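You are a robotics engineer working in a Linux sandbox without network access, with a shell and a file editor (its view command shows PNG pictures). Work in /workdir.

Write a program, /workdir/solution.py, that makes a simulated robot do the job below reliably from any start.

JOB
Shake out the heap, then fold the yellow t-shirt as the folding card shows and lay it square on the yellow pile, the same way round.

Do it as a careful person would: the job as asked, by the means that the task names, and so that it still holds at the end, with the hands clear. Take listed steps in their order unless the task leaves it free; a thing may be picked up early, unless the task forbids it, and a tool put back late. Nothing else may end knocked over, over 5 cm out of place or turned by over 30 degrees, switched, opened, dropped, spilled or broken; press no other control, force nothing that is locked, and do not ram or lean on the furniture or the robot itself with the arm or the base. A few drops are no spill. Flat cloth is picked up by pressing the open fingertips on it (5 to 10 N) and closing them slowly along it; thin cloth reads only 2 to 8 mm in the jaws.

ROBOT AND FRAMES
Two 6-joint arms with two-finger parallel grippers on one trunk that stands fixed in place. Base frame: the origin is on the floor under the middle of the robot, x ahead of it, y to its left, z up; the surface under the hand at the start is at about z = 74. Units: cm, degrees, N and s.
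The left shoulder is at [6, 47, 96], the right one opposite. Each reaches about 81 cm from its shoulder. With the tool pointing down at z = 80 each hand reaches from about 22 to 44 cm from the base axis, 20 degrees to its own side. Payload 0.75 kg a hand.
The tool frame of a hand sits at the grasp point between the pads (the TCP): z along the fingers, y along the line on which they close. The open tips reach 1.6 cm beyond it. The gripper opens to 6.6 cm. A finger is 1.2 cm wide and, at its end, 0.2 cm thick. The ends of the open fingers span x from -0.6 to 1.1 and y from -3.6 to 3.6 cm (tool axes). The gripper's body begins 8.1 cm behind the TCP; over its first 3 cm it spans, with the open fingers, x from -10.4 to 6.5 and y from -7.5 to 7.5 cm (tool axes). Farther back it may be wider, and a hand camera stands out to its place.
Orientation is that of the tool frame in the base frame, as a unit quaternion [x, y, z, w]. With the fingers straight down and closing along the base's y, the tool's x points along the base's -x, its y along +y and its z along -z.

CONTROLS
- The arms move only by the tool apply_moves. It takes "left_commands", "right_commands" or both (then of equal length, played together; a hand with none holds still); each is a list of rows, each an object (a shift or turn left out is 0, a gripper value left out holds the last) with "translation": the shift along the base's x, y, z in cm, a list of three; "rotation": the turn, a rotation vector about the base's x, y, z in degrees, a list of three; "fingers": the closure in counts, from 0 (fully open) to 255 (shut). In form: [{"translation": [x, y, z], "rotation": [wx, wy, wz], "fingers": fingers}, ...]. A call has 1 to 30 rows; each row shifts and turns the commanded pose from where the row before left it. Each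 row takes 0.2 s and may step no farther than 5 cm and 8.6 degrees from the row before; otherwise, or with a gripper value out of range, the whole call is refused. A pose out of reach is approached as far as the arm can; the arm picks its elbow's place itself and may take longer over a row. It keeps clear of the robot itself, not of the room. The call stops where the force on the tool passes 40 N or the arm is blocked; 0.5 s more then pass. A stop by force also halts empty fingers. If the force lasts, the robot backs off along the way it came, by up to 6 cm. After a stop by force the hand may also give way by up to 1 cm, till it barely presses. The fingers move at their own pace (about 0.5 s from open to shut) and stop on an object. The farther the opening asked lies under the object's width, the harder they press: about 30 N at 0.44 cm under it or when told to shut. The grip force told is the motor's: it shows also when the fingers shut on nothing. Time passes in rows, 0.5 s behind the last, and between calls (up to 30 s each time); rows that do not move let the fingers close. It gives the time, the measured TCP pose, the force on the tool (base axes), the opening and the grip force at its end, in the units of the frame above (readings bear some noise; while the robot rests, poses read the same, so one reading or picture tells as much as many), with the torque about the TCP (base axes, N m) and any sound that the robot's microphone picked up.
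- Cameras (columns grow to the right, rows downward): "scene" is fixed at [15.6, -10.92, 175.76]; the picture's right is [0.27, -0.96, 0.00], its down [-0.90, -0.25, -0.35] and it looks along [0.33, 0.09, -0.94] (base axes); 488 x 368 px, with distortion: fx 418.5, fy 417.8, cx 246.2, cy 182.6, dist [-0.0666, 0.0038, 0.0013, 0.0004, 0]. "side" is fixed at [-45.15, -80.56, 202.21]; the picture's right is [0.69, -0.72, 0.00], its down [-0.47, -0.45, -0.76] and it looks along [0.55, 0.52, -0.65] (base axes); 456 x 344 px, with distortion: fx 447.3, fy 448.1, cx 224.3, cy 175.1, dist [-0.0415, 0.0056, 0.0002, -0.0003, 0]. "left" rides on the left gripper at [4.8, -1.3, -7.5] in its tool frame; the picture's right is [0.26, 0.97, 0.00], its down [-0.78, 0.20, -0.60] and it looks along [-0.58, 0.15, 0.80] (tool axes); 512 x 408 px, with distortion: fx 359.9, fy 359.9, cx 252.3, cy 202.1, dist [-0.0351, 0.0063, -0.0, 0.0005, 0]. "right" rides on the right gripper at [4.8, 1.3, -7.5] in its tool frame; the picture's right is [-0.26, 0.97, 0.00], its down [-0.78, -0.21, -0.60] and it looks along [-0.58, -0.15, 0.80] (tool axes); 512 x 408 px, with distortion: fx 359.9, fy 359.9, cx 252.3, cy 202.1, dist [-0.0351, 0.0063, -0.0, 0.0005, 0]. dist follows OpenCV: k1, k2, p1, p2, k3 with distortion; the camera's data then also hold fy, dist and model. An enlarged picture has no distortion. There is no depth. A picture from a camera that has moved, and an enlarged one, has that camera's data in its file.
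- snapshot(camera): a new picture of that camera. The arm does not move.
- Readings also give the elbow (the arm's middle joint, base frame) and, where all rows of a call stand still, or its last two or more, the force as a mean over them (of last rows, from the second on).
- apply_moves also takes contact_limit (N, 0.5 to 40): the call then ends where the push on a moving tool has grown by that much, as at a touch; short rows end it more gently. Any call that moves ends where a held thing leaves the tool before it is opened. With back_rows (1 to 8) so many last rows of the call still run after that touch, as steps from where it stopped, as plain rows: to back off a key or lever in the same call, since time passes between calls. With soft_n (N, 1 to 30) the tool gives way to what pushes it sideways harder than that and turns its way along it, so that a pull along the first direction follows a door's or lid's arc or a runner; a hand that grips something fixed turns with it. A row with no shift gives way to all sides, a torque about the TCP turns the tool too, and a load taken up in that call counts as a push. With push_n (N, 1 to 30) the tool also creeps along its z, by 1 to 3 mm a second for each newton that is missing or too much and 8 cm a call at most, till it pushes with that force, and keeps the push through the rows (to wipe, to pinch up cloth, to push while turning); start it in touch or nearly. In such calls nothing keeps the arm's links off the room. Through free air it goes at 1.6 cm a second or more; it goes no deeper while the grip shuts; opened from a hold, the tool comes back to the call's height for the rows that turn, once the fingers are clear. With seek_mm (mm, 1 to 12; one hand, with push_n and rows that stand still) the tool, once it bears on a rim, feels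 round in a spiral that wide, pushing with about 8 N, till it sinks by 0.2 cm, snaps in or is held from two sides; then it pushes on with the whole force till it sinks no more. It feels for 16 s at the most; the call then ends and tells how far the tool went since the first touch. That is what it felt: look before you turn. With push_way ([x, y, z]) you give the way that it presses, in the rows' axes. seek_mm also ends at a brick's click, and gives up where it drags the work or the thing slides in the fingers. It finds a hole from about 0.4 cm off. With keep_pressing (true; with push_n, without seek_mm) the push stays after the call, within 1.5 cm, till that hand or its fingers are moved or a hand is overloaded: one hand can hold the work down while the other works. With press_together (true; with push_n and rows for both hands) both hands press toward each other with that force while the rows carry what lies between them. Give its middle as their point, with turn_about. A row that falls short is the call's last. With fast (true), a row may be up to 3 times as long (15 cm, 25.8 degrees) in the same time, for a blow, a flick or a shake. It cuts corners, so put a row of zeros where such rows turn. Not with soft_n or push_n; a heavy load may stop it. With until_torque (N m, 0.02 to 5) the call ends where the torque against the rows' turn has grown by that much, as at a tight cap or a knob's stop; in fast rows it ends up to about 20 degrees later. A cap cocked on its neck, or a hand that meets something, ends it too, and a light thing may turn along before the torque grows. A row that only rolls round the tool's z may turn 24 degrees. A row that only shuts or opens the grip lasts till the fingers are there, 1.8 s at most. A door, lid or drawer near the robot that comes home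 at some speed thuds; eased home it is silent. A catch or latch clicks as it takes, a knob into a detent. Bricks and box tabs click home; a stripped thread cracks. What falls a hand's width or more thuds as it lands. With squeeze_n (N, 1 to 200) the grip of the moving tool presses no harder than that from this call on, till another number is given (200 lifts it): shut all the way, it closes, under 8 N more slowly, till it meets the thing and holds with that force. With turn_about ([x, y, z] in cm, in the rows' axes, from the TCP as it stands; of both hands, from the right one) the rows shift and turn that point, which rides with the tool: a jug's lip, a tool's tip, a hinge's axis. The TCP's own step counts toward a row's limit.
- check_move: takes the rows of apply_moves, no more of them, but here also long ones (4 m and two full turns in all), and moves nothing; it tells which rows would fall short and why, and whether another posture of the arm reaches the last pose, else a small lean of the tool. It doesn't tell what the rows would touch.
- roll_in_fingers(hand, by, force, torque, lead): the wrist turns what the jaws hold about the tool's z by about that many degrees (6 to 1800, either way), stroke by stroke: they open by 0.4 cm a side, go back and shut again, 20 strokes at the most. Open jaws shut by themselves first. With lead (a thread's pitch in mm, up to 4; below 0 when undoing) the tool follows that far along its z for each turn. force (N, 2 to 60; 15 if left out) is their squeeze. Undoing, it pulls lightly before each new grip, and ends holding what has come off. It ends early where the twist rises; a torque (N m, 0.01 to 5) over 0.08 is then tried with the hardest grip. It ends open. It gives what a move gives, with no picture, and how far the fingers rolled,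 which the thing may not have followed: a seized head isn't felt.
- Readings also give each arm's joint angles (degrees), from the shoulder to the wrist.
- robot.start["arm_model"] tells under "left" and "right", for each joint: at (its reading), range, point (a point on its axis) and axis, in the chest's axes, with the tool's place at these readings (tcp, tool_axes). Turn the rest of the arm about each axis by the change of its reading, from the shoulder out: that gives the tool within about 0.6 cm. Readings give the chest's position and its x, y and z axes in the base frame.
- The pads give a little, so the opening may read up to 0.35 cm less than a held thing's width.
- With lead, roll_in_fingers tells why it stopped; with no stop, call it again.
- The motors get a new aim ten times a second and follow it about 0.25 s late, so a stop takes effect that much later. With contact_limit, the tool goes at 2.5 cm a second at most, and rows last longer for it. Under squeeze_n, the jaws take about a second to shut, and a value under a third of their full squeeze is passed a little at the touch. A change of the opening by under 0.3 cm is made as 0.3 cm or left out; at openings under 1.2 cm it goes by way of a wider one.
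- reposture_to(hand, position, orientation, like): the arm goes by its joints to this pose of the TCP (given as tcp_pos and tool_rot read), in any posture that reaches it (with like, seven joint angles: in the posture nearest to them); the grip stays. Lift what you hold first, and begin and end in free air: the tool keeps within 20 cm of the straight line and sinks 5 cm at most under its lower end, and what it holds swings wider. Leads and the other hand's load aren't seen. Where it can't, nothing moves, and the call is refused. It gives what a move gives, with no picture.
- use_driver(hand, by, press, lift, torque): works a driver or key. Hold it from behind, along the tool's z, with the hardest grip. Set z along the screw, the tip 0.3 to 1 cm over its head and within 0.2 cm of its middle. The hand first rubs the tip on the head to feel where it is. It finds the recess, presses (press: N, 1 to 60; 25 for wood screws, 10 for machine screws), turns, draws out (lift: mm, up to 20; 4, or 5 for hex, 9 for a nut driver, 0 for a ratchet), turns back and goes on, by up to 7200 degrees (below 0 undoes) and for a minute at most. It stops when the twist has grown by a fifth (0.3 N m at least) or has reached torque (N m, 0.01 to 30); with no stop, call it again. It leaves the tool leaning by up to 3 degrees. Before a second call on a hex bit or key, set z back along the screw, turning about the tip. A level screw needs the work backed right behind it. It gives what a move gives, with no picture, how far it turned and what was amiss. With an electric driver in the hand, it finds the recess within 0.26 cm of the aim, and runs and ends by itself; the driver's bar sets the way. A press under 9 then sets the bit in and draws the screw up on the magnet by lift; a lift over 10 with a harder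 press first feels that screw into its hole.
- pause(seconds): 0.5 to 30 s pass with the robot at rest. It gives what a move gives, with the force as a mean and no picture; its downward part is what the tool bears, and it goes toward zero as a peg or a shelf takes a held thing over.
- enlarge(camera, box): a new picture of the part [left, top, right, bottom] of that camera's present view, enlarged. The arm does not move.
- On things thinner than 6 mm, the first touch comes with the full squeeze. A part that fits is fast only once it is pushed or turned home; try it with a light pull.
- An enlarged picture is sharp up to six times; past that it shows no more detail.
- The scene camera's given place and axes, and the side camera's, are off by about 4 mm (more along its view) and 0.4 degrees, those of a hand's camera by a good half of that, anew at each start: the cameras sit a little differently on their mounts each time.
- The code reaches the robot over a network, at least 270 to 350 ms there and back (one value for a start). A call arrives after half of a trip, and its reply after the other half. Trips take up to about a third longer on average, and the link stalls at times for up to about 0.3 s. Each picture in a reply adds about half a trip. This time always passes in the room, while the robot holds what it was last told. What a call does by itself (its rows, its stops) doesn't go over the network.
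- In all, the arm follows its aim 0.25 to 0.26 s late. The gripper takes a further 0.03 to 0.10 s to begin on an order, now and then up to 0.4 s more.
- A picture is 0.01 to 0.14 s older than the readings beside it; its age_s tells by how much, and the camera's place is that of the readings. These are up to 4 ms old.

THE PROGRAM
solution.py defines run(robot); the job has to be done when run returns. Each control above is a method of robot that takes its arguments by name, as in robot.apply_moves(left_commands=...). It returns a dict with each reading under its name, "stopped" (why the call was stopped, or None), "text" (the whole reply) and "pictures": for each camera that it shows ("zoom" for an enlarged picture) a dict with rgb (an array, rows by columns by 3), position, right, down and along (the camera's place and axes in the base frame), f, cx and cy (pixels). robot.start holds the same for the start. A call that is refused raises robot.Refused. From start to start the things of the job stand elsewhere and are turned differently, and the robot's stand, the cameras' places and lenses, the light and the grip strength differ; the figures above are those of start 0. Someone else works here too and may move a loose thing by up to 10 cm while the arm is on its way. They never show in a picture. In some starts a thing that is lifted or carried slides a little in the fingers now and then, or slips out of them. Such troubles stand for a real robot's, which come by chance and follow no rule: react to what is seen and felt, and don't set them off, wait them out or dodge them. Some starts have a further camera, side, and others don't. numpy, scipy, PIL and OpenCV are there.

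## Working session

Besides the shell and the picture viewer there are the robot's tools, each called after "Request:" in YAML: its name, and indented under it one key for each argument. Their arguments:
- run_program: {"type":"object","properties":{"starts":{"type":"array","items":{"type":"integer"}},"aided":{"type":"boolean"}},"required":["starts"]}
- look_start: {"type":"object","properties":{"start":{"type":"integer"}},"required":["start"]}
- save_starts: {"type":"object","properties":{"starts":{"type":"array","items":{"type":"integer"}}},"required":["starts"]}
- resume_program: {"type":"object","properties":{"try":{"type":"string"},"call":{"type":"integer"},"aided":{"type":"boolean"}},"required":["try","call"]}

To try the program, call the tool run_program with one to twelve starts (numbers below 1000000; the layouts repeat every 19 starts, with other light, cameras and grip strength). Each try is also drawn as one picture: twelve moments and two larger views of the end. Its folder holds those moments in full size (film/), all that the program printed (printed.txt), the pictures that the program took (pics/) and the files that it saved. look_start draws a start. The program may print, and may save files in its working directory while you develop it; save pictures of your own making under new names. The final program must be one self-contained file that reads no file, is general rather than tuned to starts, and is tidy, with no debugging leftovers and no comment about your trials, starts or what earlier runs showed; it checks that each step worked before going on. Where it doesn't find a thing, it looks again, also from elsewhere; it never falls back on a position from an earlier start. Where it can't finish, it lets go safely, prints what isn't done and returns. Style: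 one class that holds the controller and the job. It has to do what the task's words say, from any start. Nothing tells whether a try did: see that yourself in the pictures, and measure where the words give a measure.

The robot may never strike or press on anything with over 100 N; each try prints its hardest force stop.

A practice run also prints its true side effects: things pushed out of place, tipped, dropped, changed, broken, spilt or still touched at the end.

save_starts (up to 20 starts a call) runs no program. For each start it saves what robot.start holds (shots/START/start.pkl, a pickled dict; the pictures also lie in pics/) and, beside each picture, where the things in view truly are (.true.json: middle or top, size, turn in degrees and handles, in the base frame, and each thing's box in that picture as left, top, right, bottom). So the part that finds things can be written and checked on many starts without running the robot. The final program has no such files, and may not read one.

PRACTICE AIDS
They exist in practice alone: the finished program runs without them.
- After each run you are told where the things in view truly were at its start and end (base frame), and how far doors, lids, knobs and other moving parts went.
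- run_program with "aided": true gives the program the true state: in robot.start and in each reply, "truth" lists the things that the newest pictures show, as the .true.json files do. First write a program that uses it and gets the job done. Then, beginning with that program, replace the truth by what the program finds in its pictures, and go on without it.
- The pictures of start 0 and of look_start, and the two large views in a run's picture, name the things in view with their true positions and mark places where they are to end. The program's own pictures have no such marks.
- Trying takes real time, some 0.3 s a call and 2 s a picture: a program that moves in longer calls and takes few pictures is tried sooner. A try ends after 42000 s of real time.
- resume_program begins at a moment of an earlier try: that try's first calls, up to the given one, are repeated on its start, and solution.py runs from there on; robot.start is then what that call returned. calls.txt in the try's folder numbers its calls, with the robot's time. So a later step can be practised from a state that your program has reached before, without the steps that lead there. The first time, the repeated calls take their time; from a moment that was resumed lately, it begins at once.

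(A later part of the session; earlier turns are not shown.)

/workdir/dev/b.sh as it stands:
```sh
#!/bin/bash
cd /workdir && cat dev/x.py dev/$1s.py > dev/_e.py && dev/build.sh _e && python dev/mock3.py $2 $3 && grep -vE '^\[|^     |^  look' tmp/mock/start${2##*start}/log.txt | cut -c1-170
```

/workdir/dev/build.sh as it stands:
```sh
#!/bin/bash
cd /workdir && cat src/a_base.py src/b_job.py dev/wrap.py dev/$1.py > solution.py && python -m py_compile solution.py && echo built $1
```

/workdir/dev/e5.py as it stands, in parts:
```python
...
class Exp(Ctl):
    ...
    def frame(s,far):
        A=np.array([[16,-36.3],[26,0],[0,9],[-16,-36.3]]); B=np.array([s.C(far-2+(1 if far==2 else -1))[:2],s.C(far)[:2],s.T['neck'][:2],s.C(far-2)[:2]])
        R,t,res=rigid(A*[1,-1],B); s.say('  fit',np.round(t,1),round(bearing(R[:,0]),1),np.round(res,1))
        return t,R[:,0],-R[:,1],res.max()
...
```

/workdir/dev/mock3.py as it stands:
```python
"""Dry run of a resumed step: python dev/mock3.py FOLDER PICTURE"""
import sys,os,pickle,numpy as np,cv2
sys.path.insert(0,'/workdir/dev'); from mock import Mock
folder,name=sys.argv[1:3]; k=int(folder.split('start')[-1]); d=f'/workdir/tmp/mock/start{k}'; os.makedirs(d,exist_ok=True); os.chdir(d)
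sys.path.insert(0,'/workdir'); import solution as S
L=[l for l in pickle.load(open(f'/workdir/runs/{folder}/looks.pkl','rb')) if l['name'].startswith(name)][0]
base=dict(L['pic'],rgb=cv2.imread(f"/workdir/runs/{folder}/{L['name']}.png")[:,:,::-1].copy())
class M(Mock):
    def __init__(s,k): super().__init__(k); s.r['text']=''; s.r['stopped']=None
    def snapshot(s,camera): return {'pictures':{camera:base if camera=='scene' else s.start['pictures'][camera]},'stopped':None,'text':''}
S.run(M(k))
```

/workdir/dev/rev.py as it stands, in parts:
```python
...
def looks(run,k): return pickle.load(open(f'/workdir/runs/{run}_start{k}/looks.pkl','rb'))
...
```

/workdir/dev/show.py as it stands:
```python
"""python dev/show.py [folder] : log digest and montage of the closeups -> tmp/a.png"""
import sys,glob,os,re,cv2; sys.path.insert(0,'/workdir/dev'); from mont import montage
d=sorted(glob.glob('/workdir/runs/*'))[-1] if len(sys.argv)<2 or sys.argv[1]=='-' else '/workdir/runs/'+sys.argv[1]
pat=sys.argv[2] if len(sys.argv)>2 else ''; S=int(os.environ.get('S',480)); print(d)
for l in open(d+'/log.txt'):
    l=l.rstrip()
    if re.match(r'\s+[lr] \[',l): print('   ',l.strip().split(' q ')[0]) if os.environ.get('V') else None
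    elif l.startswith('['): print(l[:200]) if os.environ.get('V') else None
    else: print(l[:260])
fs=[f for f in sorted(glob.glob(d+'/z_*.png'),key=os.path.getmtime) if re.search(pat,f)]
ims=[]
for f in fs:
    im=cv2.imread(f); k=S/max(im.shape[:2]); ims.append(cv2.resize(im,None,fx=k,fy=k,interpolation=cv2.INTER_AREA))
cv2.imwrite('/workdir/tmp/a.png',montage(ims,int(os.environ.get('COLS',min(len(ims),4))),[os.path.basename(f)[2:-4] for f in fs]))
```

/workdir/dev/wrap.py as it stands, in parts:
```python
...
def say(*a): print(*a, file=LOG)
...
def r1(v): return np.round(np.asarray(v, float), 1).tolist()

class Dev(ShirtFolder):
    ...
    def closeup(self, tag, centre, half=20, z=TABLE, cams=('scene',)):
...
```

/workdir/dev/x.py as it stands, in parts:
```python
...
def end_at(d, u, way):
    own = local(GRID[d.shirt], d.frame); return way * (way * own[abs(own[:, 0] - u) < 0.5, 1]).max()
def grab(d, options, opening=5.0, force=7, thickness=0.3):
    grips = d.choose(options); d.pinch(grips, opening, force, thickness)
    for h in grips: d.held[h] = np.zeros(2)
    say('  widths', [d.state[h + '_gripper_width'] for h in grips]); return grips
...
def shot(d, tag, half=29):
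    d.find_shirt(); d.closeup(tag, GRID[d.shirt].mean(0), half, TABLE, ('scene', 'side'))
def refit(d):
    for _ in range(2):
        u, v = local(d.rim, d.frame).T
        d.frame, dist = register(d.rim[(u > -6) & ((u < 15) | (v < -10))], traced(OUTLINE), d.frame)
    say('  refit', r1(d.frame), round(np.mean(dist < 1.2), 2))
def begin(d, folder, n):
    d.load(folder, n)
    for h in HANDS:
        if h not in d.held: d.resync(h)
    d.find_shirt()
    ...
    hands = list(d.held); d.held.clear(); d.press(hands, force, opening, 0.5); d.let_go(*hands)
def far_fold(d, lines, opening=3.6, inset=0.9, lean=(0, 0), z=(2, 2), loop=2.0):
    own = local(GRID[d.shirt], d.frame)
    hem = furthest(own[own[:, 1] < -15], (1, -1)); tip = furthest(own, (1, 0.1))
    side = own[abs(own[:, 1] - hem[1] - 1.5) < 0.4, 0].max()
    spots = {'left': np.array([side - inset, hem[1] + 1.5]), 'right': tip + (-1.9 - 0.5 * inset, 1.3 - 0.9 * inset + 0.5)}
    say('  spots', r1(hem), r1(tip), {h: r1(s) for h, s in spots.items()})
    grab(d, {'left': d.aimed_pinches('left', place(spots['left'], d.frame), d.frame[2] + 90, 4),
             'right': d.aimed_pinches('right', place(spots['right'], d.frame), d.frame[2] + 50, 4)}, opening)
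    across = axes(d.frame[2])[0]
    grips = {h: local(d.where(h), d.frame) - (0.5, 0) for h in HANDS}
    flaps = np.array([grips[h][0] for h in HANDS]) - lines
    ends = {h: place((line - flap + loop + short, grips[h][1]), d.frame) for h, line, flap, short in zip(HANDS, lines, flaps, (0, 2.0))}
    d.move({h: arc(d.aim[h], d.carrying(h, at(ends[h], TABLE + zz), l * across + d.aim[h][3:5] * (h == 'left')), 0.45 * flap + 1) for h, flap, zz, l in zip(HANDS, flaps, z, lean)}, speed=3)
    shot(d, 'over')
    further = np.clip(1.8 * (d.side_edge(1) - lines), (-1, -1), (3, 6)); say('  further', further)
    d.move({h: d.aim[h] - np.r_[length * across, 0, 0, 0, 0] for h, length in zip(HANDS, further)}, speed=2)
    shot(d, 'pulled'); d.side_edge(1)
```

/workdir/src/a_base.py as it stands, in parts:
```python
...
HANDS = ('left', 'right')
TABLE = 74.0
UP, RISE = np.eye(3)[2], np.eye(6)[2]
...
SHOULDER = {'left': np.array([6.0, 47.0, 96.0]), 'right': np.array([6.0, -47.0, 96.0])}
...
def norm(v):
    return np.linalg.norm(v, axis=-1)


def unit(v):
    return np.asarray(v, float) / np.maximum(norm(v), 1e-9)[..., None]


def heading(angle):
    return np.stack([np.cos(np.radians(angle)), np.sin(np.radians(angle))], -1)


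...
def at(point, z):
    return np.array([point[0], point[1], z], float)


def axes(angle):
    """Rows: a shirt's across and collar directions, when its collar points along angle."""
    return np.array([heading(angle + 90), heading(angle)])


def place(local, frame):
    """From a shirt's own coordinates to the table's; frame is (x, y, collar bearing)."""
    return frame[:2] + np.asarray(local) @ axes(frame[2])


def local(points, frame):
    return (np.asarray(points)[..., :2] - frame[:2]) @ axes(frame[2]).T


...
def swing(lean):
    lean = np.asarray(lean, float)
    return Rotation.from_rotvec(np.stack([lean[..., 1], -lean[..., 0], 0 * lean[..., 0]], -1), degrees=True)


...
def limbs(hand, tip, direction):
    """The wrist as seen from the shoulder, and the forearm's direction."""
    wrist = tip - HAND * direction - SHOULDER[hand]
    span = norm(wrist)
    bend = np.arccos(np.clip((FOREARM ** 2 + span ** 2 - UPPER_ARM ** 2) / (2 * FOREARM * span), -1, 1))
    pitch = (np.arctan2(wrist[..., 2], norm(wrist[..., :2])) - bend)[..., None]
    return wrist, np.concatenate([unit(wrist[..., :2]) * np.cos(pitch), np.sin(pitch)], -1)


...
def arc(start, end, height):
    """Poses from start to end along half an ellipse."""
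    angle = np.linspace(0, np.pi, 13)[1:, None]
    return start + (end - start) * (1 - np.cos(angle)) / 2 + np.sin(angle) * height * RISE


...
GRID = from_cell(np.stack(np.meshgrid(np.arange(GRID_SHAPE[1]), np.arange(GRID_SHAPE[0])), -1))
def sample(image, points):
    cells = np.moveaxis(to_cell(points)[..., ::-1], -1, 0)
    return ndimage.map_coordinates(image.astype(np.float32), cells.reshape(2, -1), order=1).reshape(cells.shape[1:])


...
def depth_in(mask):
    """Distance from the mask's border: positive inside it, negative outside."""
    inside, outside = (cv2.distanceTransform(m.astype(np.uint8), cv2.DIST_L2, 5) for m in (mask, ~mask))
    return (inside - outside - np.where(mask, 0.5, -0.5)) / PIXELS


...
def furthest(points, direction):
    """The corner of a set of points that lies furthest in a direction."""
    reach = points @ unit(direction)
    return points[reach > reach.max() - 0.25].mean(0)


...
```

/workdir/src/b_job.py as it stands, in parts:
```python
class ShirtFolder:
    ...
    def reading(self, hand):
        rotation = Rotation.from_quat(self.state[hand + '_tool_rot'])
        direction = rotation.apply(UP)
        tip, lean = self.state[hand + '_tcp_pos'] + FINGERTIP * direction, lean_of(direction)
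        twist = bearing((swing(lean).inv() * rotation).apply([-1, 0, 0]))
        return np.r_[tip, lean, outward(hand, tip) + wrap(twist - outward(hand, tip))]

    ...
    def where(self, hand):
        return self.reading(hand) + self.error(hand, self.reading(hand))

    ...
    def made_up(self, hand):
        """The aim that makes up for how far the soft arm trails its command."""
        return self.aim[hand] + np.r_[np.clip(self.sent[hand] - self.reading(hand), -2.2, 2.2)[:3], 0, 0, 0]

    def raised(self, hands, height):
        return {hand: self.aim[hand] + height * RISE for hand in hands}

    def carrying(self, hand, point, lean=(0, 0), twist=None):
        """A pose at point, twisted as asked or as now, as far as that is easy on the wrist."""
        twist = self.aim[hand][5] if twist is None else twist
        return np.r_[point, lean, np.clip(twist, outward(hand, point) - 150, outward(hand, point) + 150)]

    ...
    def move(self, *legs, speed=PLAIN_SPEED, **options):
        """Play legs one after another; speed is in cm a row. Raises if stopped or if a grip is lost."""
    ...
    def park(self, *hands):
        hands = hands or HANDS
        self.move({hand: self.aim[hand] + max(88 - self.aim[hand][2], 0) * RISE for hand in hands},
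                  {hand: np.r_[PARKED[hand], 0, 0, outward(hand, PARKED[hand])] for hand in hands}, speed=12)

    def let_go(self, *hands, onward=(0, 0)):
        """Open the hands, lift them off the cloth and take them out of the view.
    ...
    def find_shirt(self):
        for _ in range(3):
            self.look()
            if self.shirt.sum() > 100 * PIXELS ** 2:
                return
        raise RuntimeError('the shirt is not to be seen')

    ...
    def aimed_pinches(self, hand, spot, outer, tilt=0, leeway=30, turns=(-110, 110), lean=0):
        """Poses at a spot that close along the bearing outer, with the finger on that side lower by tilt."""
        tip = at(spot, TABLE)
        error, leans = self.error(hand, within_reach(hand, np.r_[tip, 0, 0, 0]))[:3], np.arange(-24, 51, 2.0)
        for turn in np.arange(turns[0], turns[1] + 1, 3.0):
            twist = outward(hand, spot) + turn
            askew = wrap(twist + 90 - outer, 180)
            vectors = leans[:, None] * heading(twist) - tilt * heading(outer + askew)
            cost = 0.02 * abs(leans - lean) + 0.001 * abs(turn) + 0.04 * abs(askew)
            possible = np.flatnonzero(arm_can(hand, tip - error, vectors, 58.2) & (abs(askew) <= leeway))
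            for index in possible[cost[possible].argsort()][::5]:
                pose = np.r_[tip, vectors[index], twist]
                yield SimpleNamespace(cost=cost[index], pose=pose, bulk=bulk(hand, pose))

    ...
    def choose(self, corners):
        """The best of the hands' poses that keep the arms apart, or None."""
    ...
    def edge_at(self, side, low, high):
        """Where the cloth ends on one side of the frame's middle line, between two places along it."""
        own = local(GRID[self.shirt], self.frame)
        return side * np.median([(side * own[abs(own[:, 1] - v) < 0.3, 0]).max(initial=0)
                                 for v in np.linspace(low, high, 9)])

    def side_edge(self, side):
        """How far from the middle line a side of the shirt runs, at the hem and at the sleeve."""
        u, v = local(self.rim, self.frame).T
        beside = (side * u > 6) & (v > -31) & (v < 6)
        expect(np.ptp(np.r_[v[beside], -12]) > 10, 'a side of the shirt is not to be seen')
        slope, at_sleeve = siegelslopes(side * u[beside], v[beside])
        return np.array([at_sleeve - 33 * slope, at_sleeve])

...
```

View /workdir/tmp/a.png

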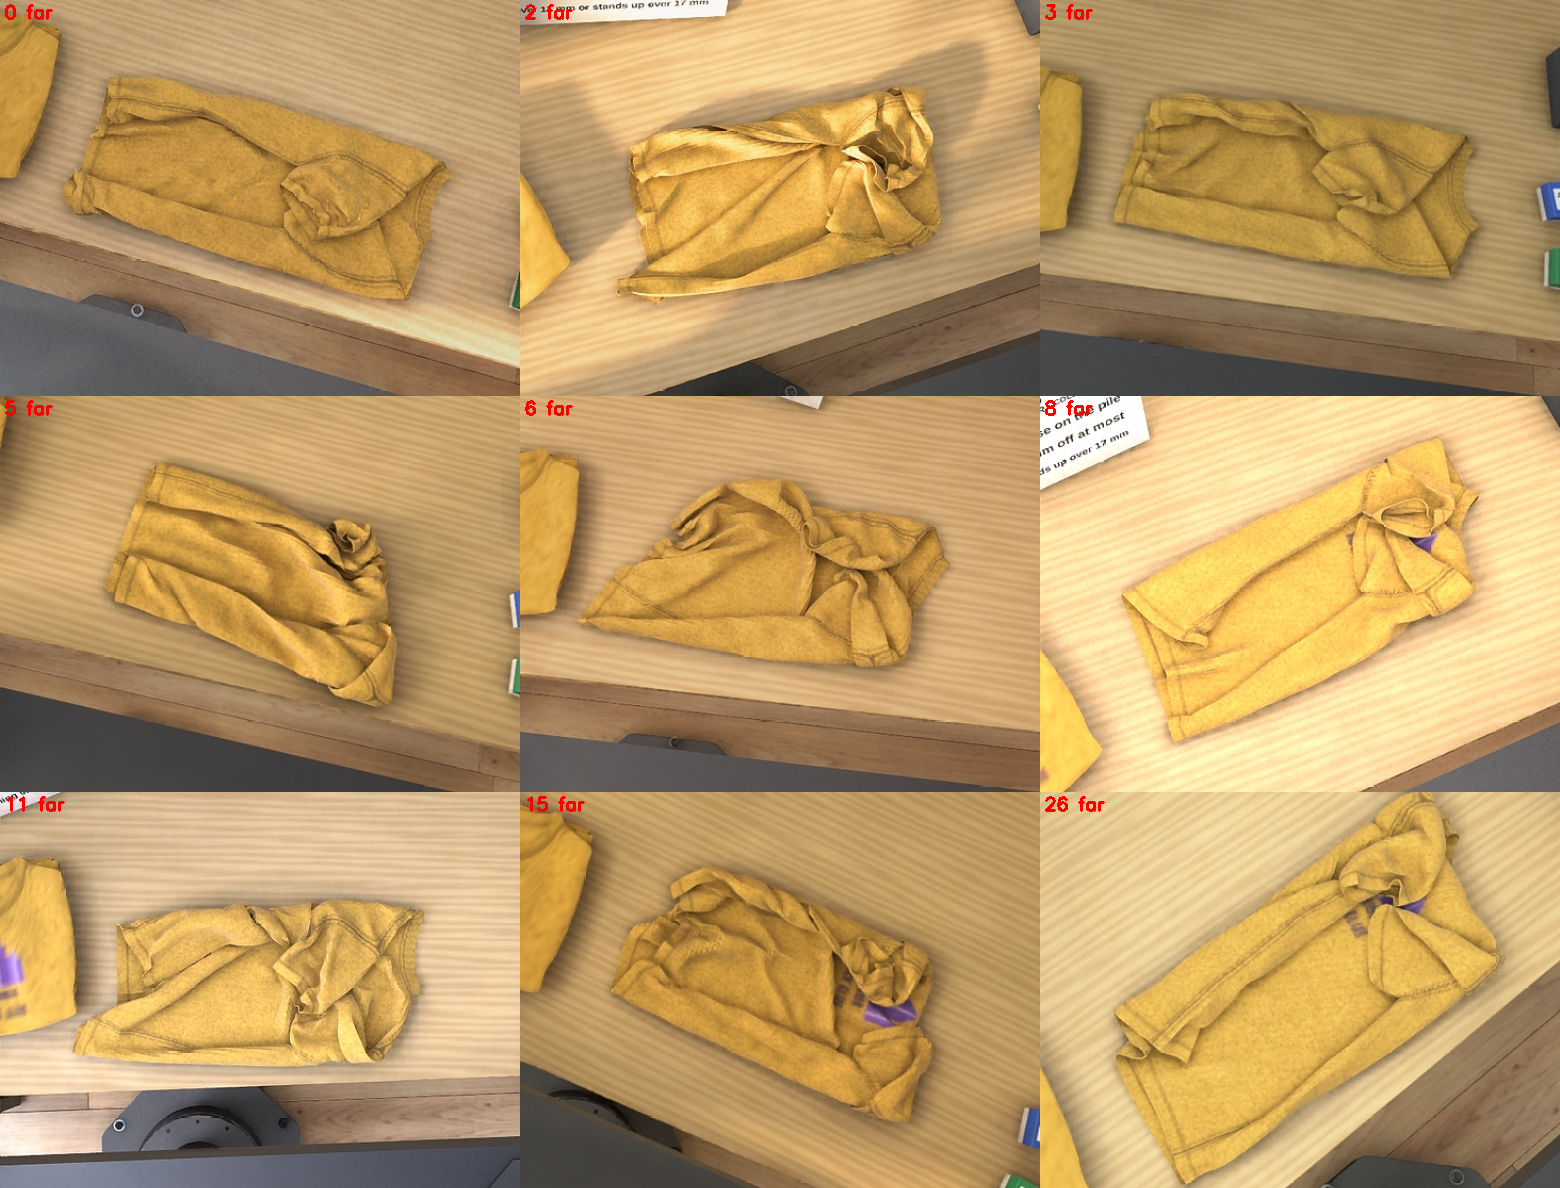

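```bash
cd /workdir && python - <<'EOF'
s=open('dev/x.py').read()
s=s[:s.index('def far_fold')]
s+='''def far_fold(d, lines, opening, hem_spot, tip_spot, outers, tilts, lean, z, loop=(2.0, 3.0), shots=True):
    own = local(GRID[d.shirt], d.frame)
    hem = furthest(own[own[:, 1] < -15], (1, -1)); tip = furthest(own, (1, 0.1))
    side = own[abs(own[:, 1] - hem[1] - 1.5) < 0.4, 0].max()
    spots = {'left': np.array([side, end_at(d, side - 1.5, -1)]) + hem_spot, 'right': tip + tip_spot}
    say('  spots', r1(hem), r1(tip), {h: r1(s) for h, s in spots.items()})
    grab(d, {h: d.aimed_pinches(h, place(spots[h], d.frame), d.frame[2] + o, t, 15) for h, o, t in zip(HANDS, outers, tilts)}, opening)
    across = axes(d.frame[2])[0]
    grips = {h: local(d.where(h), d.frame) - (0.5, 0) for h in HANDS}
    flaps = np.array([grips[h][0] for h in HANDS]) - lines
    ends = {h: place((line - flap + lp, grips[h][1]), d.frame) for h, line, flap, lp in zip(HANDS, lines, flaps, loop)}
    d.move({h: arc(d.aim[h], d.carrying(h, at(ends[h], TABLE + zz), l * across), 0.45 * flap + 1) for h, flap, zz, l in zip(HANDS, flaps, z, lean)}, speed=3)
    d.find_shirt()
    further = np.clip(1.8 * (d.side_edge(1) - lines), (-1, -1), (3, 6)); say('  further', further)
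    d.move({h: d.aim[h] - np.r_[length * across, 0, 0, 0, 0] for h, length in zip(HANDS, further)}, speed=2)
    d.closeup('pulled', GRID[d.shirt].mean(0), 27, TABLE, ('scene', 'side'))
def withdraw(d, opening=3.0, length=5):
    hands = list(d.held); d.held.clear()
    back = {h: d.aim[h] + np.r_[-length * swing(d.aim[h][3:5]).apply(-UP), 0, 0, 0] for h in hands}
    d.move({**d.raised(hands, 0), 'opening': opening, 'rows': 2}, back, {h: p + 5 * RISE for h, p in back.items()}, speed=3); d.park(*hands)
'''
open('dev/x.py','w').write(s)
EOF
cat > dev/e4s.py <<'EOF'
def main(d):
    begin(d, '020_start3', 102); refit(d)
    lines = np.clip(20.2 - d.side_edge(-1), 8.5, 12)
    far_fold(d, lines, {'left': 4.5, 'right': 3.6}, (-1.3, 1.3), (-1.7, 0.4), (180, 15), (6, 2), (55, 55), (2.5, 4.5))
    withdraw(d)
    shot(d, 'free'); d.side_edge(1); d.side_edge(-1)
EOF
dev/b.sh e4 020_start3 v03 | tail -8
```

```text
  spots [15.9, -35.0] [25.8, -0.5] {'left': [14.9, -34.1], 'right': [24.1, -0.1]}
  pinch {'left': [51.3, 6.3, 74.0, 10.1, -5.8, 1.1], 'right': [60.4, -27.8, 74.0, 3.4, 2.9, 14.4]} {'left': 4.5, 'right': 3.6}
  widths [0.3, 0.3]
  edge 1 [15.9, 18.2] {'left': [7.4, -34.2], 'right': [0.9, -0.0]}
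  further [3. 6.]
  edge 1 [15.9, 18.2] {}
  edge -1 [10.4, 9.5] {}
== end call 115 wall 1 t 13.8
```

Request:
resume_program:
  try: "020_start3"
  call: 102
  aided: true

```text
start 3: the program ran to its end; ended at 222 s after 13 calls; force stops 0; side effects: none; picture: runs/022_start3/film.png
truly, at the start (base frame, cm): yellow t-shirt middle [44.9, -8.4, 77.5], its own corners (two of the hem, then the upper outer ends) [[47.4, -14.4, 74.1], [42.6, -9.3, 74.1], [45.9, 2.2, 74.1], [48.7, -5.9, 74.1]], the middle of its top edge [47.1, -6.7, 81.6], 17% lying open; folded yellow t-shirt middle [40.7, 22.7, 77.1], turned -85.0 degrees; folded yellow t-shirt middle [41.9, 23.5, 75.0], turned -87.0 degrees
truly, at the end (base frame, cm): yellow t-shirt middle [37.7, -18.3, 74.9], its own corners (two of the hem, then the upper outer ends) [[34.1, 6.0, 74.8], [45.4, 6.5, 74.8], [39.9, -28.1, 78.6], [42.1, -31.6, 74.5]], the middle of its top edge [38.5, -39.0, 74.3], 49% lying open; amethyst box middle [33.5, -62.8, 75.7], turned -85.0 degrees; malachite box middle [33.5, -52.6, 75.7], turned -96.0 degrees; brown carton left bottom flap middle [35.0, -78.5, 74.8], turned to 0.0 degrees (shut 90.0, open 0.0); pyrite box middle [42.7, -62.8, 75.7], turned -93.0 degrees; brown carton front bottom flap middle [34.6, -82.0, 74.2], turned to 0.0 degrees (shut 90.0, open 0.0); azurite box middle [42.7, -52.6, 75.7], turned -83.0 degrees; brown carton left wall middle [43.0, -78.5, 74.8], turned to 2.0 degrees (shut 90.0, open 0.0); brown carton middle [43.0, -82.0, 74.2], turned -90.0 degrees; brown carton left top flap middle [51.0, -78.5, 74.8], turned to 0.0 degrees (shut 90.0, open 0.0); brown carton back bottom flap middle [34.6, -96.0, 75.1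], turned to 0.0 degrees (shut 90.0, open 0.0)
truly, parts that move: brown carton left bottom flap turns from 90 (shut) to 0 (open) degrees: 0 at the start, 0 to 0 on the way, 0 at the end; brown carton front bottom flap turns from 90 (shut) to 0 (open) degrees: 0 at the start, 0 to 0 on the way, 0 at the end; brown carton left wall turns from 90 (shut) to 0 (open) degrees: 2 at the start, 2 to 2 on the way, 2 at the end; brown carton left top flap turns from 90 (shut) to 0 (open) degrees: 0 at the start, 0 to 0 on the way, 0 at the end; brown carton back bottom flap turns from 90 (shut) to 0 (open) degrees: 0 at the start, 0 to 0 on the way, 0 at the end
```

```bash
cd /workdir && V=1 S=700 COLS=2 python dev/show.py
```

```text
/workdir/runs/022_start3
variant {}
  look v01_start 103 T [[33.9, 6.0, 75.0], [52.3, 7.6, 74.4], [63.0, -28.4, 74.1], [41.7, -31.8, 74.5]] neck [37.9, -39.3, 74.2] open 0.72 top 76.9 pile [39.6, 22.9, 1.5]
  refit [36.3, -27.8, -90.3] 1.0
  edge -1 [10.4, 9.5] {}
  spots [15.9, -35.0] [25.8, -0.5] {'left': [14.8, -34.2], 'right': [24.1, -0.1]}
  pinch {'left': [51.3, 6.3, 74.0, 10.1, -5.8, 1.1], 'right': [60.4, -27.8, 74.0, 3.4, 2.9, 14.4]} {'left': 4.5, 'right': 3.6}
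[104] start 10r wall 4 t 207.0
    l [51.7, 6.4, 75.7, 11.5, -6.1, 1.2] err [0.5, 0.1, -0.4] F [0.9, -0.7, 0.5] w 4.45
    r [60.2, -27.9, 76.2, 3.6, 2.7, 14.0] err [-0.2, -0.0, 0.1] F [1.8, 1.2, 0.2] w 3.47
[105] start 5r push wall 64 t 209.8
    l [51.3, 6.1, 74.0, 11.3, -5.8, 1.4] err [0.5, -0.1, -1.5] F [-2.7, 4.4, 7.0] w 0.31
    r [60.4, -28.0, 74.2, 3.7, 2.9, 13.8] err [-0.1, -0.2, -0.9] F [-5.5, -2.7, 8.8] w 0.34
  widths [0.31, 0.34]
[106] start 11r wall 146 t 212.9
    l [44.2, 6.0, 76.7, 55.2, 0.2, 1.2] err [0.4, -0.2, 0.2] F [1.2, -1.1, 0.3] w 0.31
    r [37.2, -27.9, 79.3, 41.6, -9.1, 14.5] err [0.1, -0.0, 0.8] F [1.1, 1.3, 1.8] w 0.34
  look v02_start 107 T [[34.0, 6.1, 75.0], [44.8, 5.5, 76.1], [39.3, -27.9, 79.8], [42.0, -31.6, 74.5]] neck [38.5, -39.0, 74.3] open 0.48 top 81.2 pile [39.6, 22.9, 1.5]
  edge 1 [9.4, 8.7] {'left': [7.7, -33.9], 'right': [0.9, 0.1]}
  further [-0.68432114 -1.        ]
[108] start 1r wall 192 t 214.5
    l [44.2, 6.0, 76.4, 55.4, 0.1, 0.3] err [-0.2, -0.2, -0.1] F [-1.2, 2.5, 2.1] w 0.31
    r [37.7, -28.2, 79.0, 41.2, -9.6, 14.3] err [-0.4, -0.3, 0.5] F [-1.4, -0.9, 1.2] w 0.34
[111] start 6r wall 267 t 217.7
    l [40.6, 6.3, 83.3, 55.1, 0.9, 0.7] err [0.3, -0.0, -1.1] F [1.5, -2.1, -1.8] w 2.99
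    r [33.9, -28.1, 86.4, 50.4, -4.0, 14.0] err [-0.1, -0.2, 0.0] F [1.4, 0.4, -2.1] w 3.03
[112] start 8r wall 290 t 220.3
    l [20.0, 61.0, 104.1, 0.1, 0.0, 47.1] err [0.1, -0.9, 0.1] F [-1.0, -0.7, -1.8] w 2.99
    r [20.0, -65.6, 103.7, 0.2, 0.0, -53.4] err [0.1, 0.4, -0.3] F [-2.3, -0.2, -1.1] w 3.03
  look v03_start 113 T [[34.1, 6.0, 74.8], [45.4, 6.5, 74.8], [39.9, -28.1, 78.6], [42.1, -31.6, 74.5]] neck [38.5, -39.0, 74.3] open 0.49 top 79.1 pile [39.6, 22.9, 1.5]
  edge 1 [8.9, 9.1] {}
  edge -1 [10.4, 9.3] {}
== end call 115 wall 293 t 220.3
```

View /workdir/tmp/a.png

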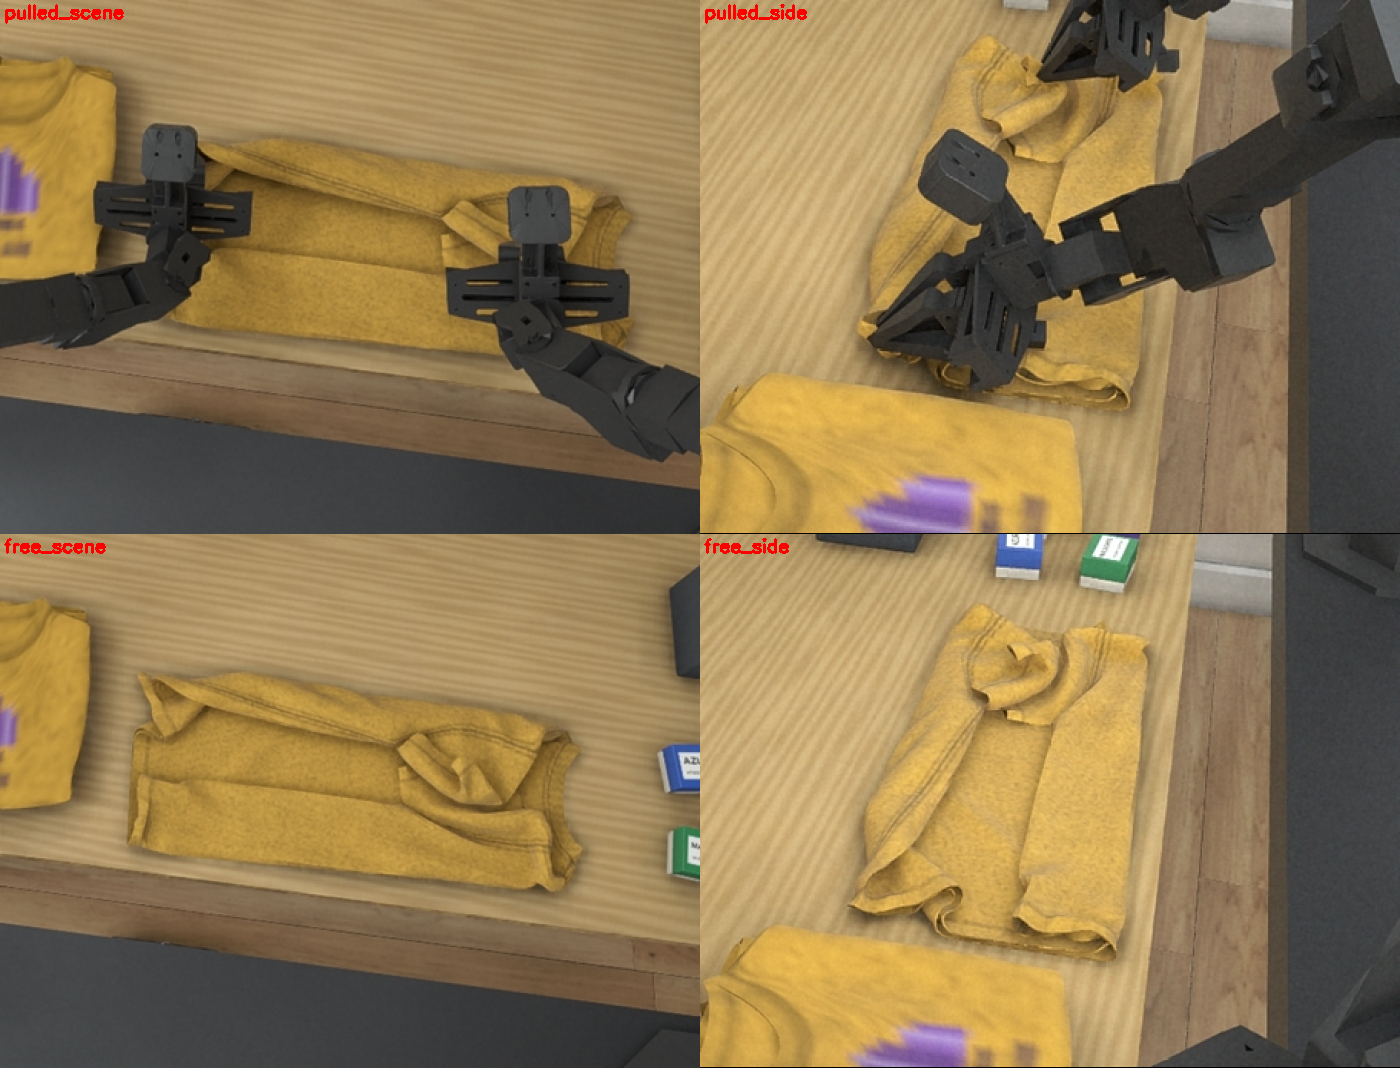

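```bash
cd /workdir && cat >> dev/x.py <<'EOF'
def scoop(d, options, outers, opening=4.0, force=7, thickness=0.3, share=1.0, tag=None):
    """options are planned at the places where the fingers meet; the inner finger stays put by share."""
    grips = d.choose(options); op = opening if isinstance(opening, dict) else {h: opening for h in grips}
    out = {h: heading(g[5] + 90) * np.sign(heading(g[5] + 90) @ heading(outers[h])) for h, g in grips.items()}
    shift = {h: np.r_[share * op[h] / 2 * out[h], 0, 0, 0, 0] for h in grips}
    say('  scoop', {h: r1(g) for h, g in grips.items()}, op); d.looks[-1]['grips'] += [(g + shift[h], op[h]) for h, g in grips.items()]
    above = lambda z: {h: g + shift[h] + z * RISE for h, g in grips.items()}
    d.move({**above(12), 'opening': op, 'speed': 12}, {}, {**above(1.8 + thickness), 'speed': 3.5})
    low = {h: d.made_up(h) - 0.9 * RISE for h in grips}
    steps = [{**{h: low[h] - min(s + 0.2, 1) * shift[h] for h in grips}, 'opening': {h: max(op[h] * (1 - s), 1.3) if s < 1 else 0 for h in grips}} for s in (0.2, 0.45, 0.7, 1)]
    d.move(low, {'rows': 3}, *steps, {'opening': 0}, push_n=force, push_way=[0, 0, -1], squeeze_n=60)
    for h in grips:
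        d.sent[h][2] = d.aim[h][2] = d.reading(h)[2] - 0.6; d.held[h] = np.zeros(2)
    say('  widths', [d.state[h + '_gripper_width'] for h in grips], {h: r1(d.where(h)[:2] - g[:2]) for h, g in grips.items()}); return grips
def far_fold(d, lines, opening, hem_spot, tip_spot, outers, tilts, lean, z, loop=(2.0, 3.0), height=(5, 9), share=1.0):
    own = local(GRID[d.shirt], d.frame)
    hem = furthest(own[own[:, 1] < -15], (1, -1)); tip = furthest(own, (1, 0.1))
    side = own[abs(own[:, 1] - hem[1] - 1.5) < 0.4, 0].max()
    spots = {'left': np.array([side, end_at(d, side - 1.5, -1)]) + hem_spot, 'right': tip + tip_spot}
    say('  spots', r1(hem), r1(tip), {h: r1(s) for h, s in spots.items()})
    outers = {h: d.frame[2] + o for h, o in zip(HANDS, outers)}
    scoop(d, {h: d.aimed_pinches(h, place(spots[h], d.frame), outers[h], t, 25) for h, t in zip(HANDS, tilts)}, outers, opening, share=share)
    across = axes(d.frame[2])[0]
    grips = {h: local(d.where(h), d.frame) for h in HANDS}
    flaps = np.array([grips[h][0] for h in HANDS]) - lines
    ends = {h: place((line - flap + lp, grips[h][1]), d.frame) for h, line, flap, lp in zip(HANDS, lines, flaps, loop)}
    d.move({h: arc(d.aim[h], d.carrying(h, at(ends[h], TABLE + zz), d.aim[h][3:5] + l * across), hh) for h, zz, l, hh in zip(HANDS, z, lean, height)}, speed=3)
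    d.find_shirt()
    further = np.clip(1.8 * (d.side_edge(1) - lines), (-1, -1), (3, 6)); say('  further', further)
    d.move({h: d.aim[h] - np.r_[length * across, 0, 0, 0, 0] for h, length in zip(HANDS, further)}, speed=2)
    d.closeup('pulled', GRID[d.shirt].mean(0), 27, TABLE, ('scene', 'side'))
EOF
cat > dev/e4s.py <<'EOF'
def main(d):
    begin(d, '020_start3', 102); refit(d)
    lines = np.clip(20.2 - d.side_edge(-1), 8.5, 12)
    far_fold(d, lines, 3.6, (-2.2, 1.8), (-2.5, -0.3), (90, 95), (3, 0), (30, 42), (2.5, 4.5), loop=(0.5, 3.5), height=(4, 7))
    withdraw(d)
    shot(d, 'free'); d.side_edge(1); d.side_edge(-1)
EOF
dev/b.sh e4 020_start3 v03 | tail -8
```

```text
  spots [15.9, -35.0] [25.8, -0.5] {'left': [14.0, -33.6], 'right': [23.3, -0.8]}
  scoop {'left': [50.4, 5.8, 74.0, -2.9, -20.0, -89.9], 'right': [59.6, -27.1, 74.0, -0.6, 10.0, 93.4]} {'left': 3.6, 'right': 3.6}
  widths [0.3, 0.3] {'left': [-0.0, 0.0], 'right': [-0.1, -0.1]}
  edge 1 [15.9, 18.2] {'left': [6.3, -33.7], 'right': [1.6, -0.7]}
  further [3. 6.]
  edge 1 [15.9, 18.2] {}
  edge -1 [10.4, 9.5] {}
== end call 115 wall 1 t 15.4
```

Request:
resume_program:
  try: "020_start3"
  call: 102
  aided: true

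```text
start 3: the program ran to its end; ended at 223 s after 13 calls; force stops 0; side effects: none; picture: runs/023_start3/film.png
truly, at the start (base frame, cm): yellow t-shirt middle [44.9, -8.4, 77.5], its own corners (two of the hem, then the upper outer ends) [[47.4, -14.4, 74.1], [42.6, -9.3, 74.1], [45.9, 2.2, 74.1], [48.7, -5.9, 74.1]], the middle of its top edge [47.1, -6.7, 81.6], 17% lying open; folded yellow t-shirt middle [40.7, 22.7, 77.1], turned -85.0 degrees; folded yellow t-shirt middle [41.9, 23.5, 75.0], turned -87.0 degrees
truly, at the end (base frame, cm): yellow t-shirt middle [38.1, -18.3, 74.8], its own corners (two of the hem, then the upper outer ends) [[33.8, 6.2, 75.0], [42.1, 7.2, 75.6], [35.9, -28.6, 76.2], [41.9, -31.6, 74.5]], the middle of its top edge [38.3, -39.1, 74.2], 53% lying open; amethyst box middle [33.5, -62.8, 75.7], turned -85.0 degrees; malachite box middle [33.5, -52.6, 75.7], turned -96.0 degrees; brown carton left bottom flap middle [35.0, -78.5, 74.8], turned to 0.0 degrees (shut 90.0, open 0.0); pyrite box middle [42.7, -62.8, 75.7], turned -93.0 degrees; brown carton front bottom flap middle [34.6, -82.0, 74.2], turned to 0.0 degrees (shut 90.0, open 0.0); azurite box middle [42.7, -52.6, 75.7], turned -83.0 degrees; brown carton left wall middle [43.0, -78.5, 74.8], turned to 2.0 degrees (shut 90.0, open 0.0); brown carton middle [43.0, -82.0, 74.2], turned -90.0 degrees; brown carton left top flap middle [51.0, -78.5, 74.8], turned to 0.0 degrees (shut 90.0, open 0.0); brown carton back bottom flap middle [34.6, -96.0, 75.1], turned to 0.0 degrees (shut 90.0, open 0.0)
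truly, parts that move: brown carton left bottom flap turns from 90 (shut) to 0 (open) degrees: 0 at the start, 0 to 0 on the way, 0 at the end; brown carton front bottom flap turns from 90 (shut) to 0 (open) degrees: 0 at the start, 0 to 0 on the way, 0 at the end; brown carton left wall turns from 90 (shut) to 0 (open) degrees: 2 at the start, 2 to 2 on the way, 2 at the end; brown carton left top flap turns from 90 (shut) to 0 (open) degrees: 0 at the start, 0 to 0 on the way, 0 at the end; brown carton back bottom flap turns from 90 (shut) to 0 (open) degrees: 0 at the start, 0 to 0 on the way, 0 at the end
```

```bash
cd /workdir && V=1 S=700 COLS=2 python dev/show.py | tail -26
```

```text
[104] start 12r wall 5 t 207.2
    l [52.3, 6.0, 75.3, 0.1, -23.7, -89.4] err [0.2, 0.2, -0.8] F [-1.6, 0.8, 0.0] w 3.47
    r [61.3, -27.3, 76.1, 2.7, 11.7, 92.7] err [-0.0, -0.3, 0.0] F [1.9, 1.0, 0.1] w 3.47
[105] start 9r push wall 62 t 209.8
    l [51.1, 5.9, 73.8, -2.2, -21.7, -89.1] err [0.9, 0.2, -2.2] F [3.8, -0.1, 5.1] w 0.2
    r [60.2, -27.2, 74.1, -0.2, 11.1, 92.5] err [0.6, -0.3, -1.1] F [6.2, 0.7, 7.8] w 0.27
  widths [0.2, 0.27] {'left': [0.7, 0.1], 'right': [0.6, -0.1]}
[106] start 11r wall 137 t 212.9
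    l [42.5, 6.0, 77.4, 25.7, -19.5, -89.9] err [0.7, 0.1, 0.9] F [1.4, -1.0, 1.7] w 0.2
    r [37.5, -27.1, 79.5, 30.6, 4.0, 92.5] err [0.2, -0.1, 1.0] F [0.6, -0.8, 0.7] w 0.24
  look v02_start 107 T [[33.9, 6.2, 75.0], [44.2, 7.2, 76.9], [38.5, -28.9, 79.3], [41.9, -31.6, 74.5]] neck [38.3, -39.1, 74.2] open 0.55 top 79.9 pile [39.6, 22.9, 1.5]
  edge 1 [11.0, 11.6] {'left': [6.0, -33.8], 'right': [1.2, -0.7]}
  further [2.15233771 1.66800014]
[108] start 2r wall 178 t 214.7
    l [40.0, 6.3, 76.0, 24.8, -18.3, -90.3] err [0.3, 0.4, -0.5] F [1.5, -2.8, -2.6] w 0.2
    r [35.7, -27.3, 78.7, 30.0, 2.8, 93.1] err [0.1, -0.3, 0.2] F [1.9, 0.5, -2.1] w 0.24
[111] start 6r wall 237 t 217.9
    l [37.7, 8.1, 84.9, 25.5, -19.5, -90.2] err [0.2, 0.5, -0.8] F [0.0, -0.2, -1.6] w 2.99
    r [32.5, -27.9, 87.4, 40.5, 10.0, 93.4] err [0.0, -0.2, 0.2] F [1.3, 1.9, 0.3] w 3.06
[112] start 11r wall 240 t 221.0
    l [20.5, 61.3, 104.8, -0.1, -0.2, 46.1] err [0.6, -0.6, 0.8] F [-1.1, -0.5, -0.8] w 2.99
    r [19.9, -65.6, 103.9, -0.1, 0.3, -53.2] err [-0.0, 0.3, -0.1] F [-0.7, 0.6, -0.7] w 3.06
  look v03_start 113 T [[33.8, 6.2, 75.0], [42.1, 7.2, 75.6], [35.9, -28.6, 76.2], [41.9, -31.6, 74.5]] neck [38.3, -39.1, 74.2] open 0.53 top 76.9 pile [39.6, 23.0, 1.5]
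  edge 1 [10.0, 10.9] {}
  edge -1 [10.4, 9.3] {}
== end call 115 wall 243 t 221.0
```

View /workdir/tmp/a.png

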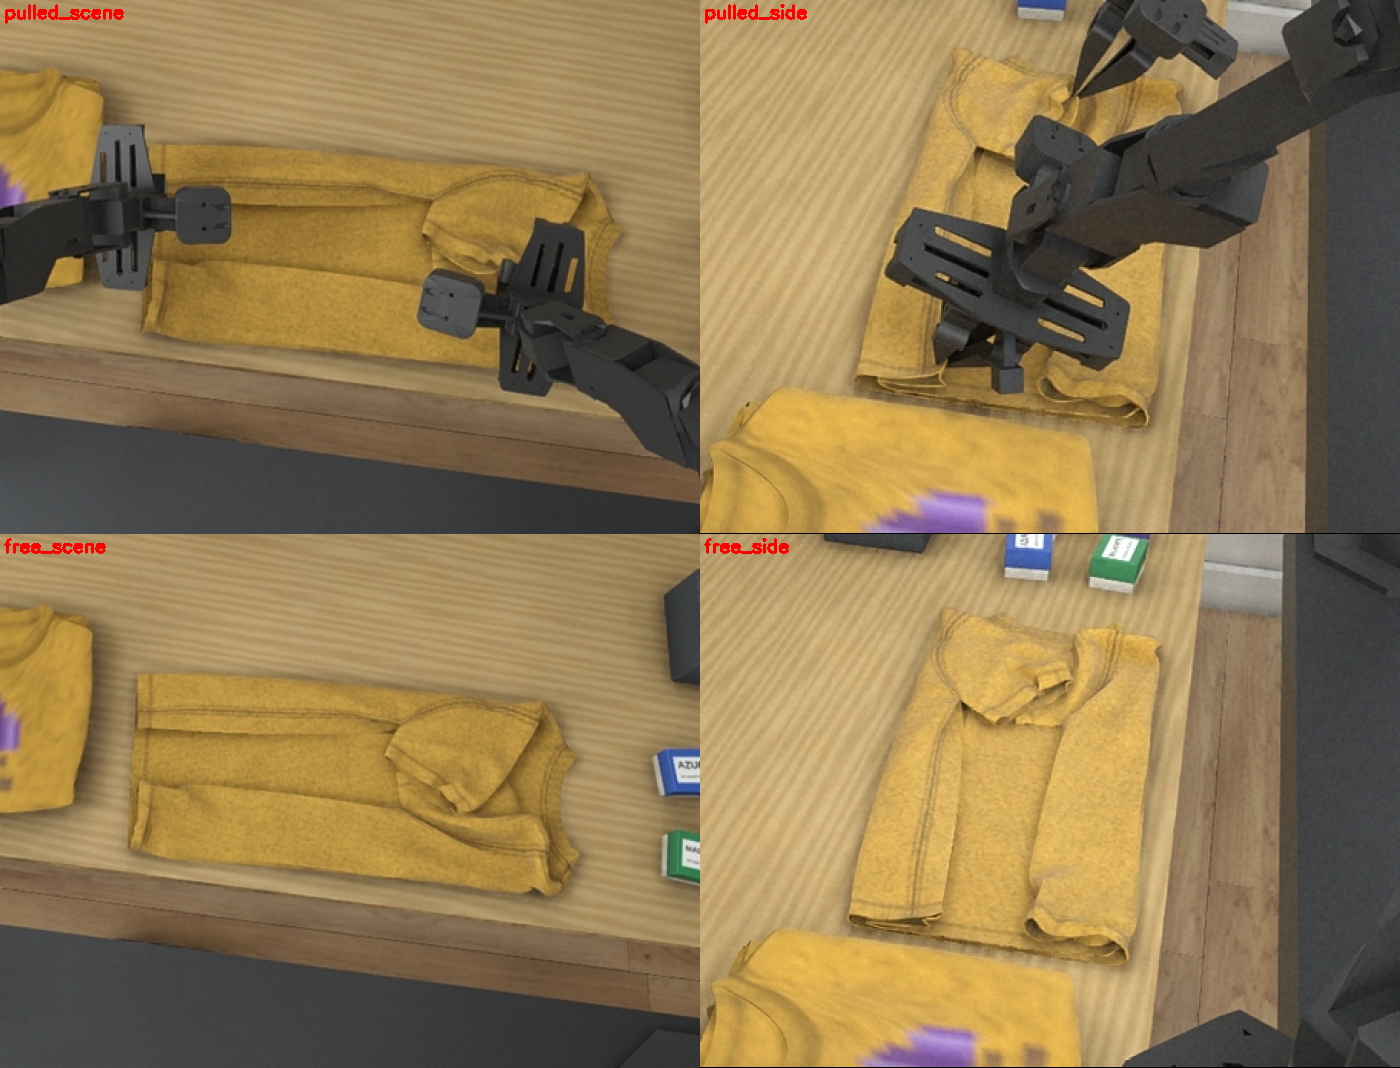

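```bash
cd /workdir && cat >> dev/x.py <<'EOF'
def follow(d, outline, normals, guess, spread=7):
    E = ndimage.gaussian_filter(d.view.yellow.astype(np.float32), 1.2), ndimage.gaussian_filter((d.view.wood & ~d.view.yellow).astype(np.float32), 1.2)
    def score(f): return (sample(E[0], place(outline - 0.5 * normals, f)) * sample(E[1], place(outline + 0.5 * normals, f))).sum()
    c = [np.r_[place((du, dv), guess), guess[2] + t] for du in np.arange(-2, 2.1, 0.4) for dv in np.arange(-spread, spread, 0.3) for t in (-6, -3, 0, 3, 6)]
    s = [score(f) for f in c]; f = c[np.argmax(s)]
    say('  follow', r1(guess), '->', r1(f), round(max(s)), 'of', len(outline)); return f
def hem_fold(d, u0=7.6, inner=2.8, opening=4.2, tilts=(8, 6), end_z=(4, 4), short=0.0, end_lean=(0, 30)):
    depth = depth_in(d.shirt); gy, gx = np.gradient(ndimage.gaussian_filter(depth, 3))
    own = local(d.rim, d.frame); keep = own[:, 1] > -6
    outline = own[keep]; normals = unit(np.column_stack([sample(gy, d.rim[keep]), sample(gx, d.rim[keep])])) @ axes(d.frame[2]).T
    hem_mid = sum(d.edge_at(s, -33, -28) for s in (1, -1)) / 2; top_mid = sum(d.edge_at(s, -2, 7) for s in (1, -1)) / 2
    shoulder = np.mean([end_at(d, top_mid + u, 1) for u in (-8.6, 8.6)])
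    spots = {h: np.array([hem_mid + s * u0, end_at(d, hem_mid + s * u0, -1) + inner]) for h, s in zip(HANDS, (-1, 1))}
    say('  spots', {h: r1(s) for h, s in spots.items()}, 'mid', r1([hem_mid, top_mid]), 'shoulder', r1(shoulder))
    outers = {h: d.frame[2] + 180 for h in HANDS}
    grips = scoop(d, {h: d.aimed_pinches(h, place(spots[h], d.frame), outers[h], t, 32, (-130, 130)) for h, t in zip(HANDS, tilts)}, outers, opening, thickness=0.8)
    goals = {h: (spots[h][0] - hem_mid + top_mid, shoulder - short - 1.5) for h in HANDS}
    toward_hem = -axes(d.frame[2])[1]; grips = {h: d.aim[h].copy() for h in HANDS}
    def room(hand, point, reach):
        lengths = np.arange(0, 40, 0.25)
        return lengths[norm(point + lengths[:, None] * toward_hem - SHOULDER[hand][:2]) < reach]
    needed = room('left', place(goals['left'], d.frame), 68.5).min(initial=39)
    shift = min(room('right', grips['right'][:2], 74.5).max(initial=0), max(needed - 6, 0))
    height = np.clip((needed - shift + 2.3) / 0.72, 14, 27); say('  needed', needed, 'shift', shift, 'height', height)
    d.move({h: g + np.r_[0.2 * shift * toward_hem, 0.5 * height, 0, 0, 0] for h, g in grips.items()},
           {h: g + np.r_[shift * toward_hem, height, 0, 0, 0] for h, g in grips.items()}, speed=3)
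    d.find_shirt(); d.closeup('drawn', (38, -6), 30, TABLE + 5, ('scene', 'side'))
    d.frame = follow(d, outline, normals, d.frame + np.r_[(shift + 0.72 * height - 2.3) * toward_hem, 0])
    def stage(before, z, k): return {h: d.carrying(h, at(place((u, v - before), d.frame), TABLE + z[i]), grips[h][3:5] + k * end_lean[i] * toward_hem) for i, (h, (u, v)) in enumerate(goals.items())}
    d.move(stage(19, [min(height, 17)] * 2, 0.2), stage(9, (12.5, 12.5), 0.6), speed=3.5)
    d.find_shirt(); d.closeup('mid', (38, -8), 22, TABLE + 3, ('scene', 'side'))
    d.frame = follow(d, outline, normals, d.frame, 3)
    d.move(stage(3.5, (8, 8), 1), stage(0, end_z, 1), speed=2.5)
    d.find_shirt(); d.closeup('down', (38, -8), 22, TABLE + 3, ('scene', 'side')); say('  at', {h: r1(local(d.where(h), d.frame)) for h in HANDS}, goals)
EOF
cat > dev/e5s.py <<'EOF'
def main(d):
    begin(d, '023_start3', 113)
    hem_fold(d)
    d.let_go(*HANDS)
    shot(d, 'free', 20); d.ends()
EOF
dev/b.sh e5 023_start3 v03 | tail -12; grep clear tmp/mock/start3/log.txt
```

```text
built _e
variant {}
  spots {'left': [-7.9, -31.6], 'right': [7.3, -32.8]} mid [-0.3, 0.8] shoulder 11.0
  scoop {'left': [28.5, 3.8, 74.0, 45.9, -8.4, -0.5], 'right': [43.7, 5.0, 74.0, 32.1, 5.3, 20.0]} {'left': 4.2, 'right': 4.2}
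  widths [0.3, 0.3] {'left': [0.1, 0.0], 'right': [0.1, -0.1]}
  needed 20.0 shift 12.0 height 14.305555555555557
  follow [36.4, -7.8, -90.3] -> [36.0, -14.3, -90.3] 138 of 259
  follow [36.0, -14.3, -90.3] -> [36.0, -14.3, -90.3] 138 of 259
  at {'left': [-7.6, 7.1], 'right': [8.3, 9.5]} {'left': (np.float64(-6.794500949441551), np.float64(9.498391419573283)), 'right': (np.float64(8.405499050558447), np.floa
  ends [-21.5, 25.7]
== end call 133 wall 1 t 18.1
      clear -0.1
      clear 4.8
      clear 11.9
```

```bash
cd /workdir && python - <<'EOF'
s=open('src/b_job.py').read()
s=s.replace("np.arange(-24, 51, 2.0)","np.arange(-40, 51, 2.0)").replace("cost = 0.02 * abs(leans - lean) + 0.001 * abs(turn) + 0.04 * abs(askew)","cost = ((leans - lean) / 30) ** 2 + 0.001 * abs(turn) + (askew / 25) ** 2").replace("argsort()][::5]","argsort()][::3]")
open('src/b_job.py','w').write(s)
EOF
sed -i 's/u0=7.6/u0=8.0/' dev/x.py; dev/b.sh e5 023_start3 v03 | grep -E "scoop|end"; grep clear tmp/mock/start3/log.txt
```

```text
  scoop {'left': [28.1, 3.8, 74.0, 21.9, -8.3, -180.9], 'right': [44.1, 5.0, 74.0, 27.4, 8.2, 28.8]} {'left': 4.2, 'right': 4.2}
  ends [-21.5, 25.7]
== end call 133 wall 1 t 20.7
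      clear -0.8
      clear 4.5
      clear 9.5
```

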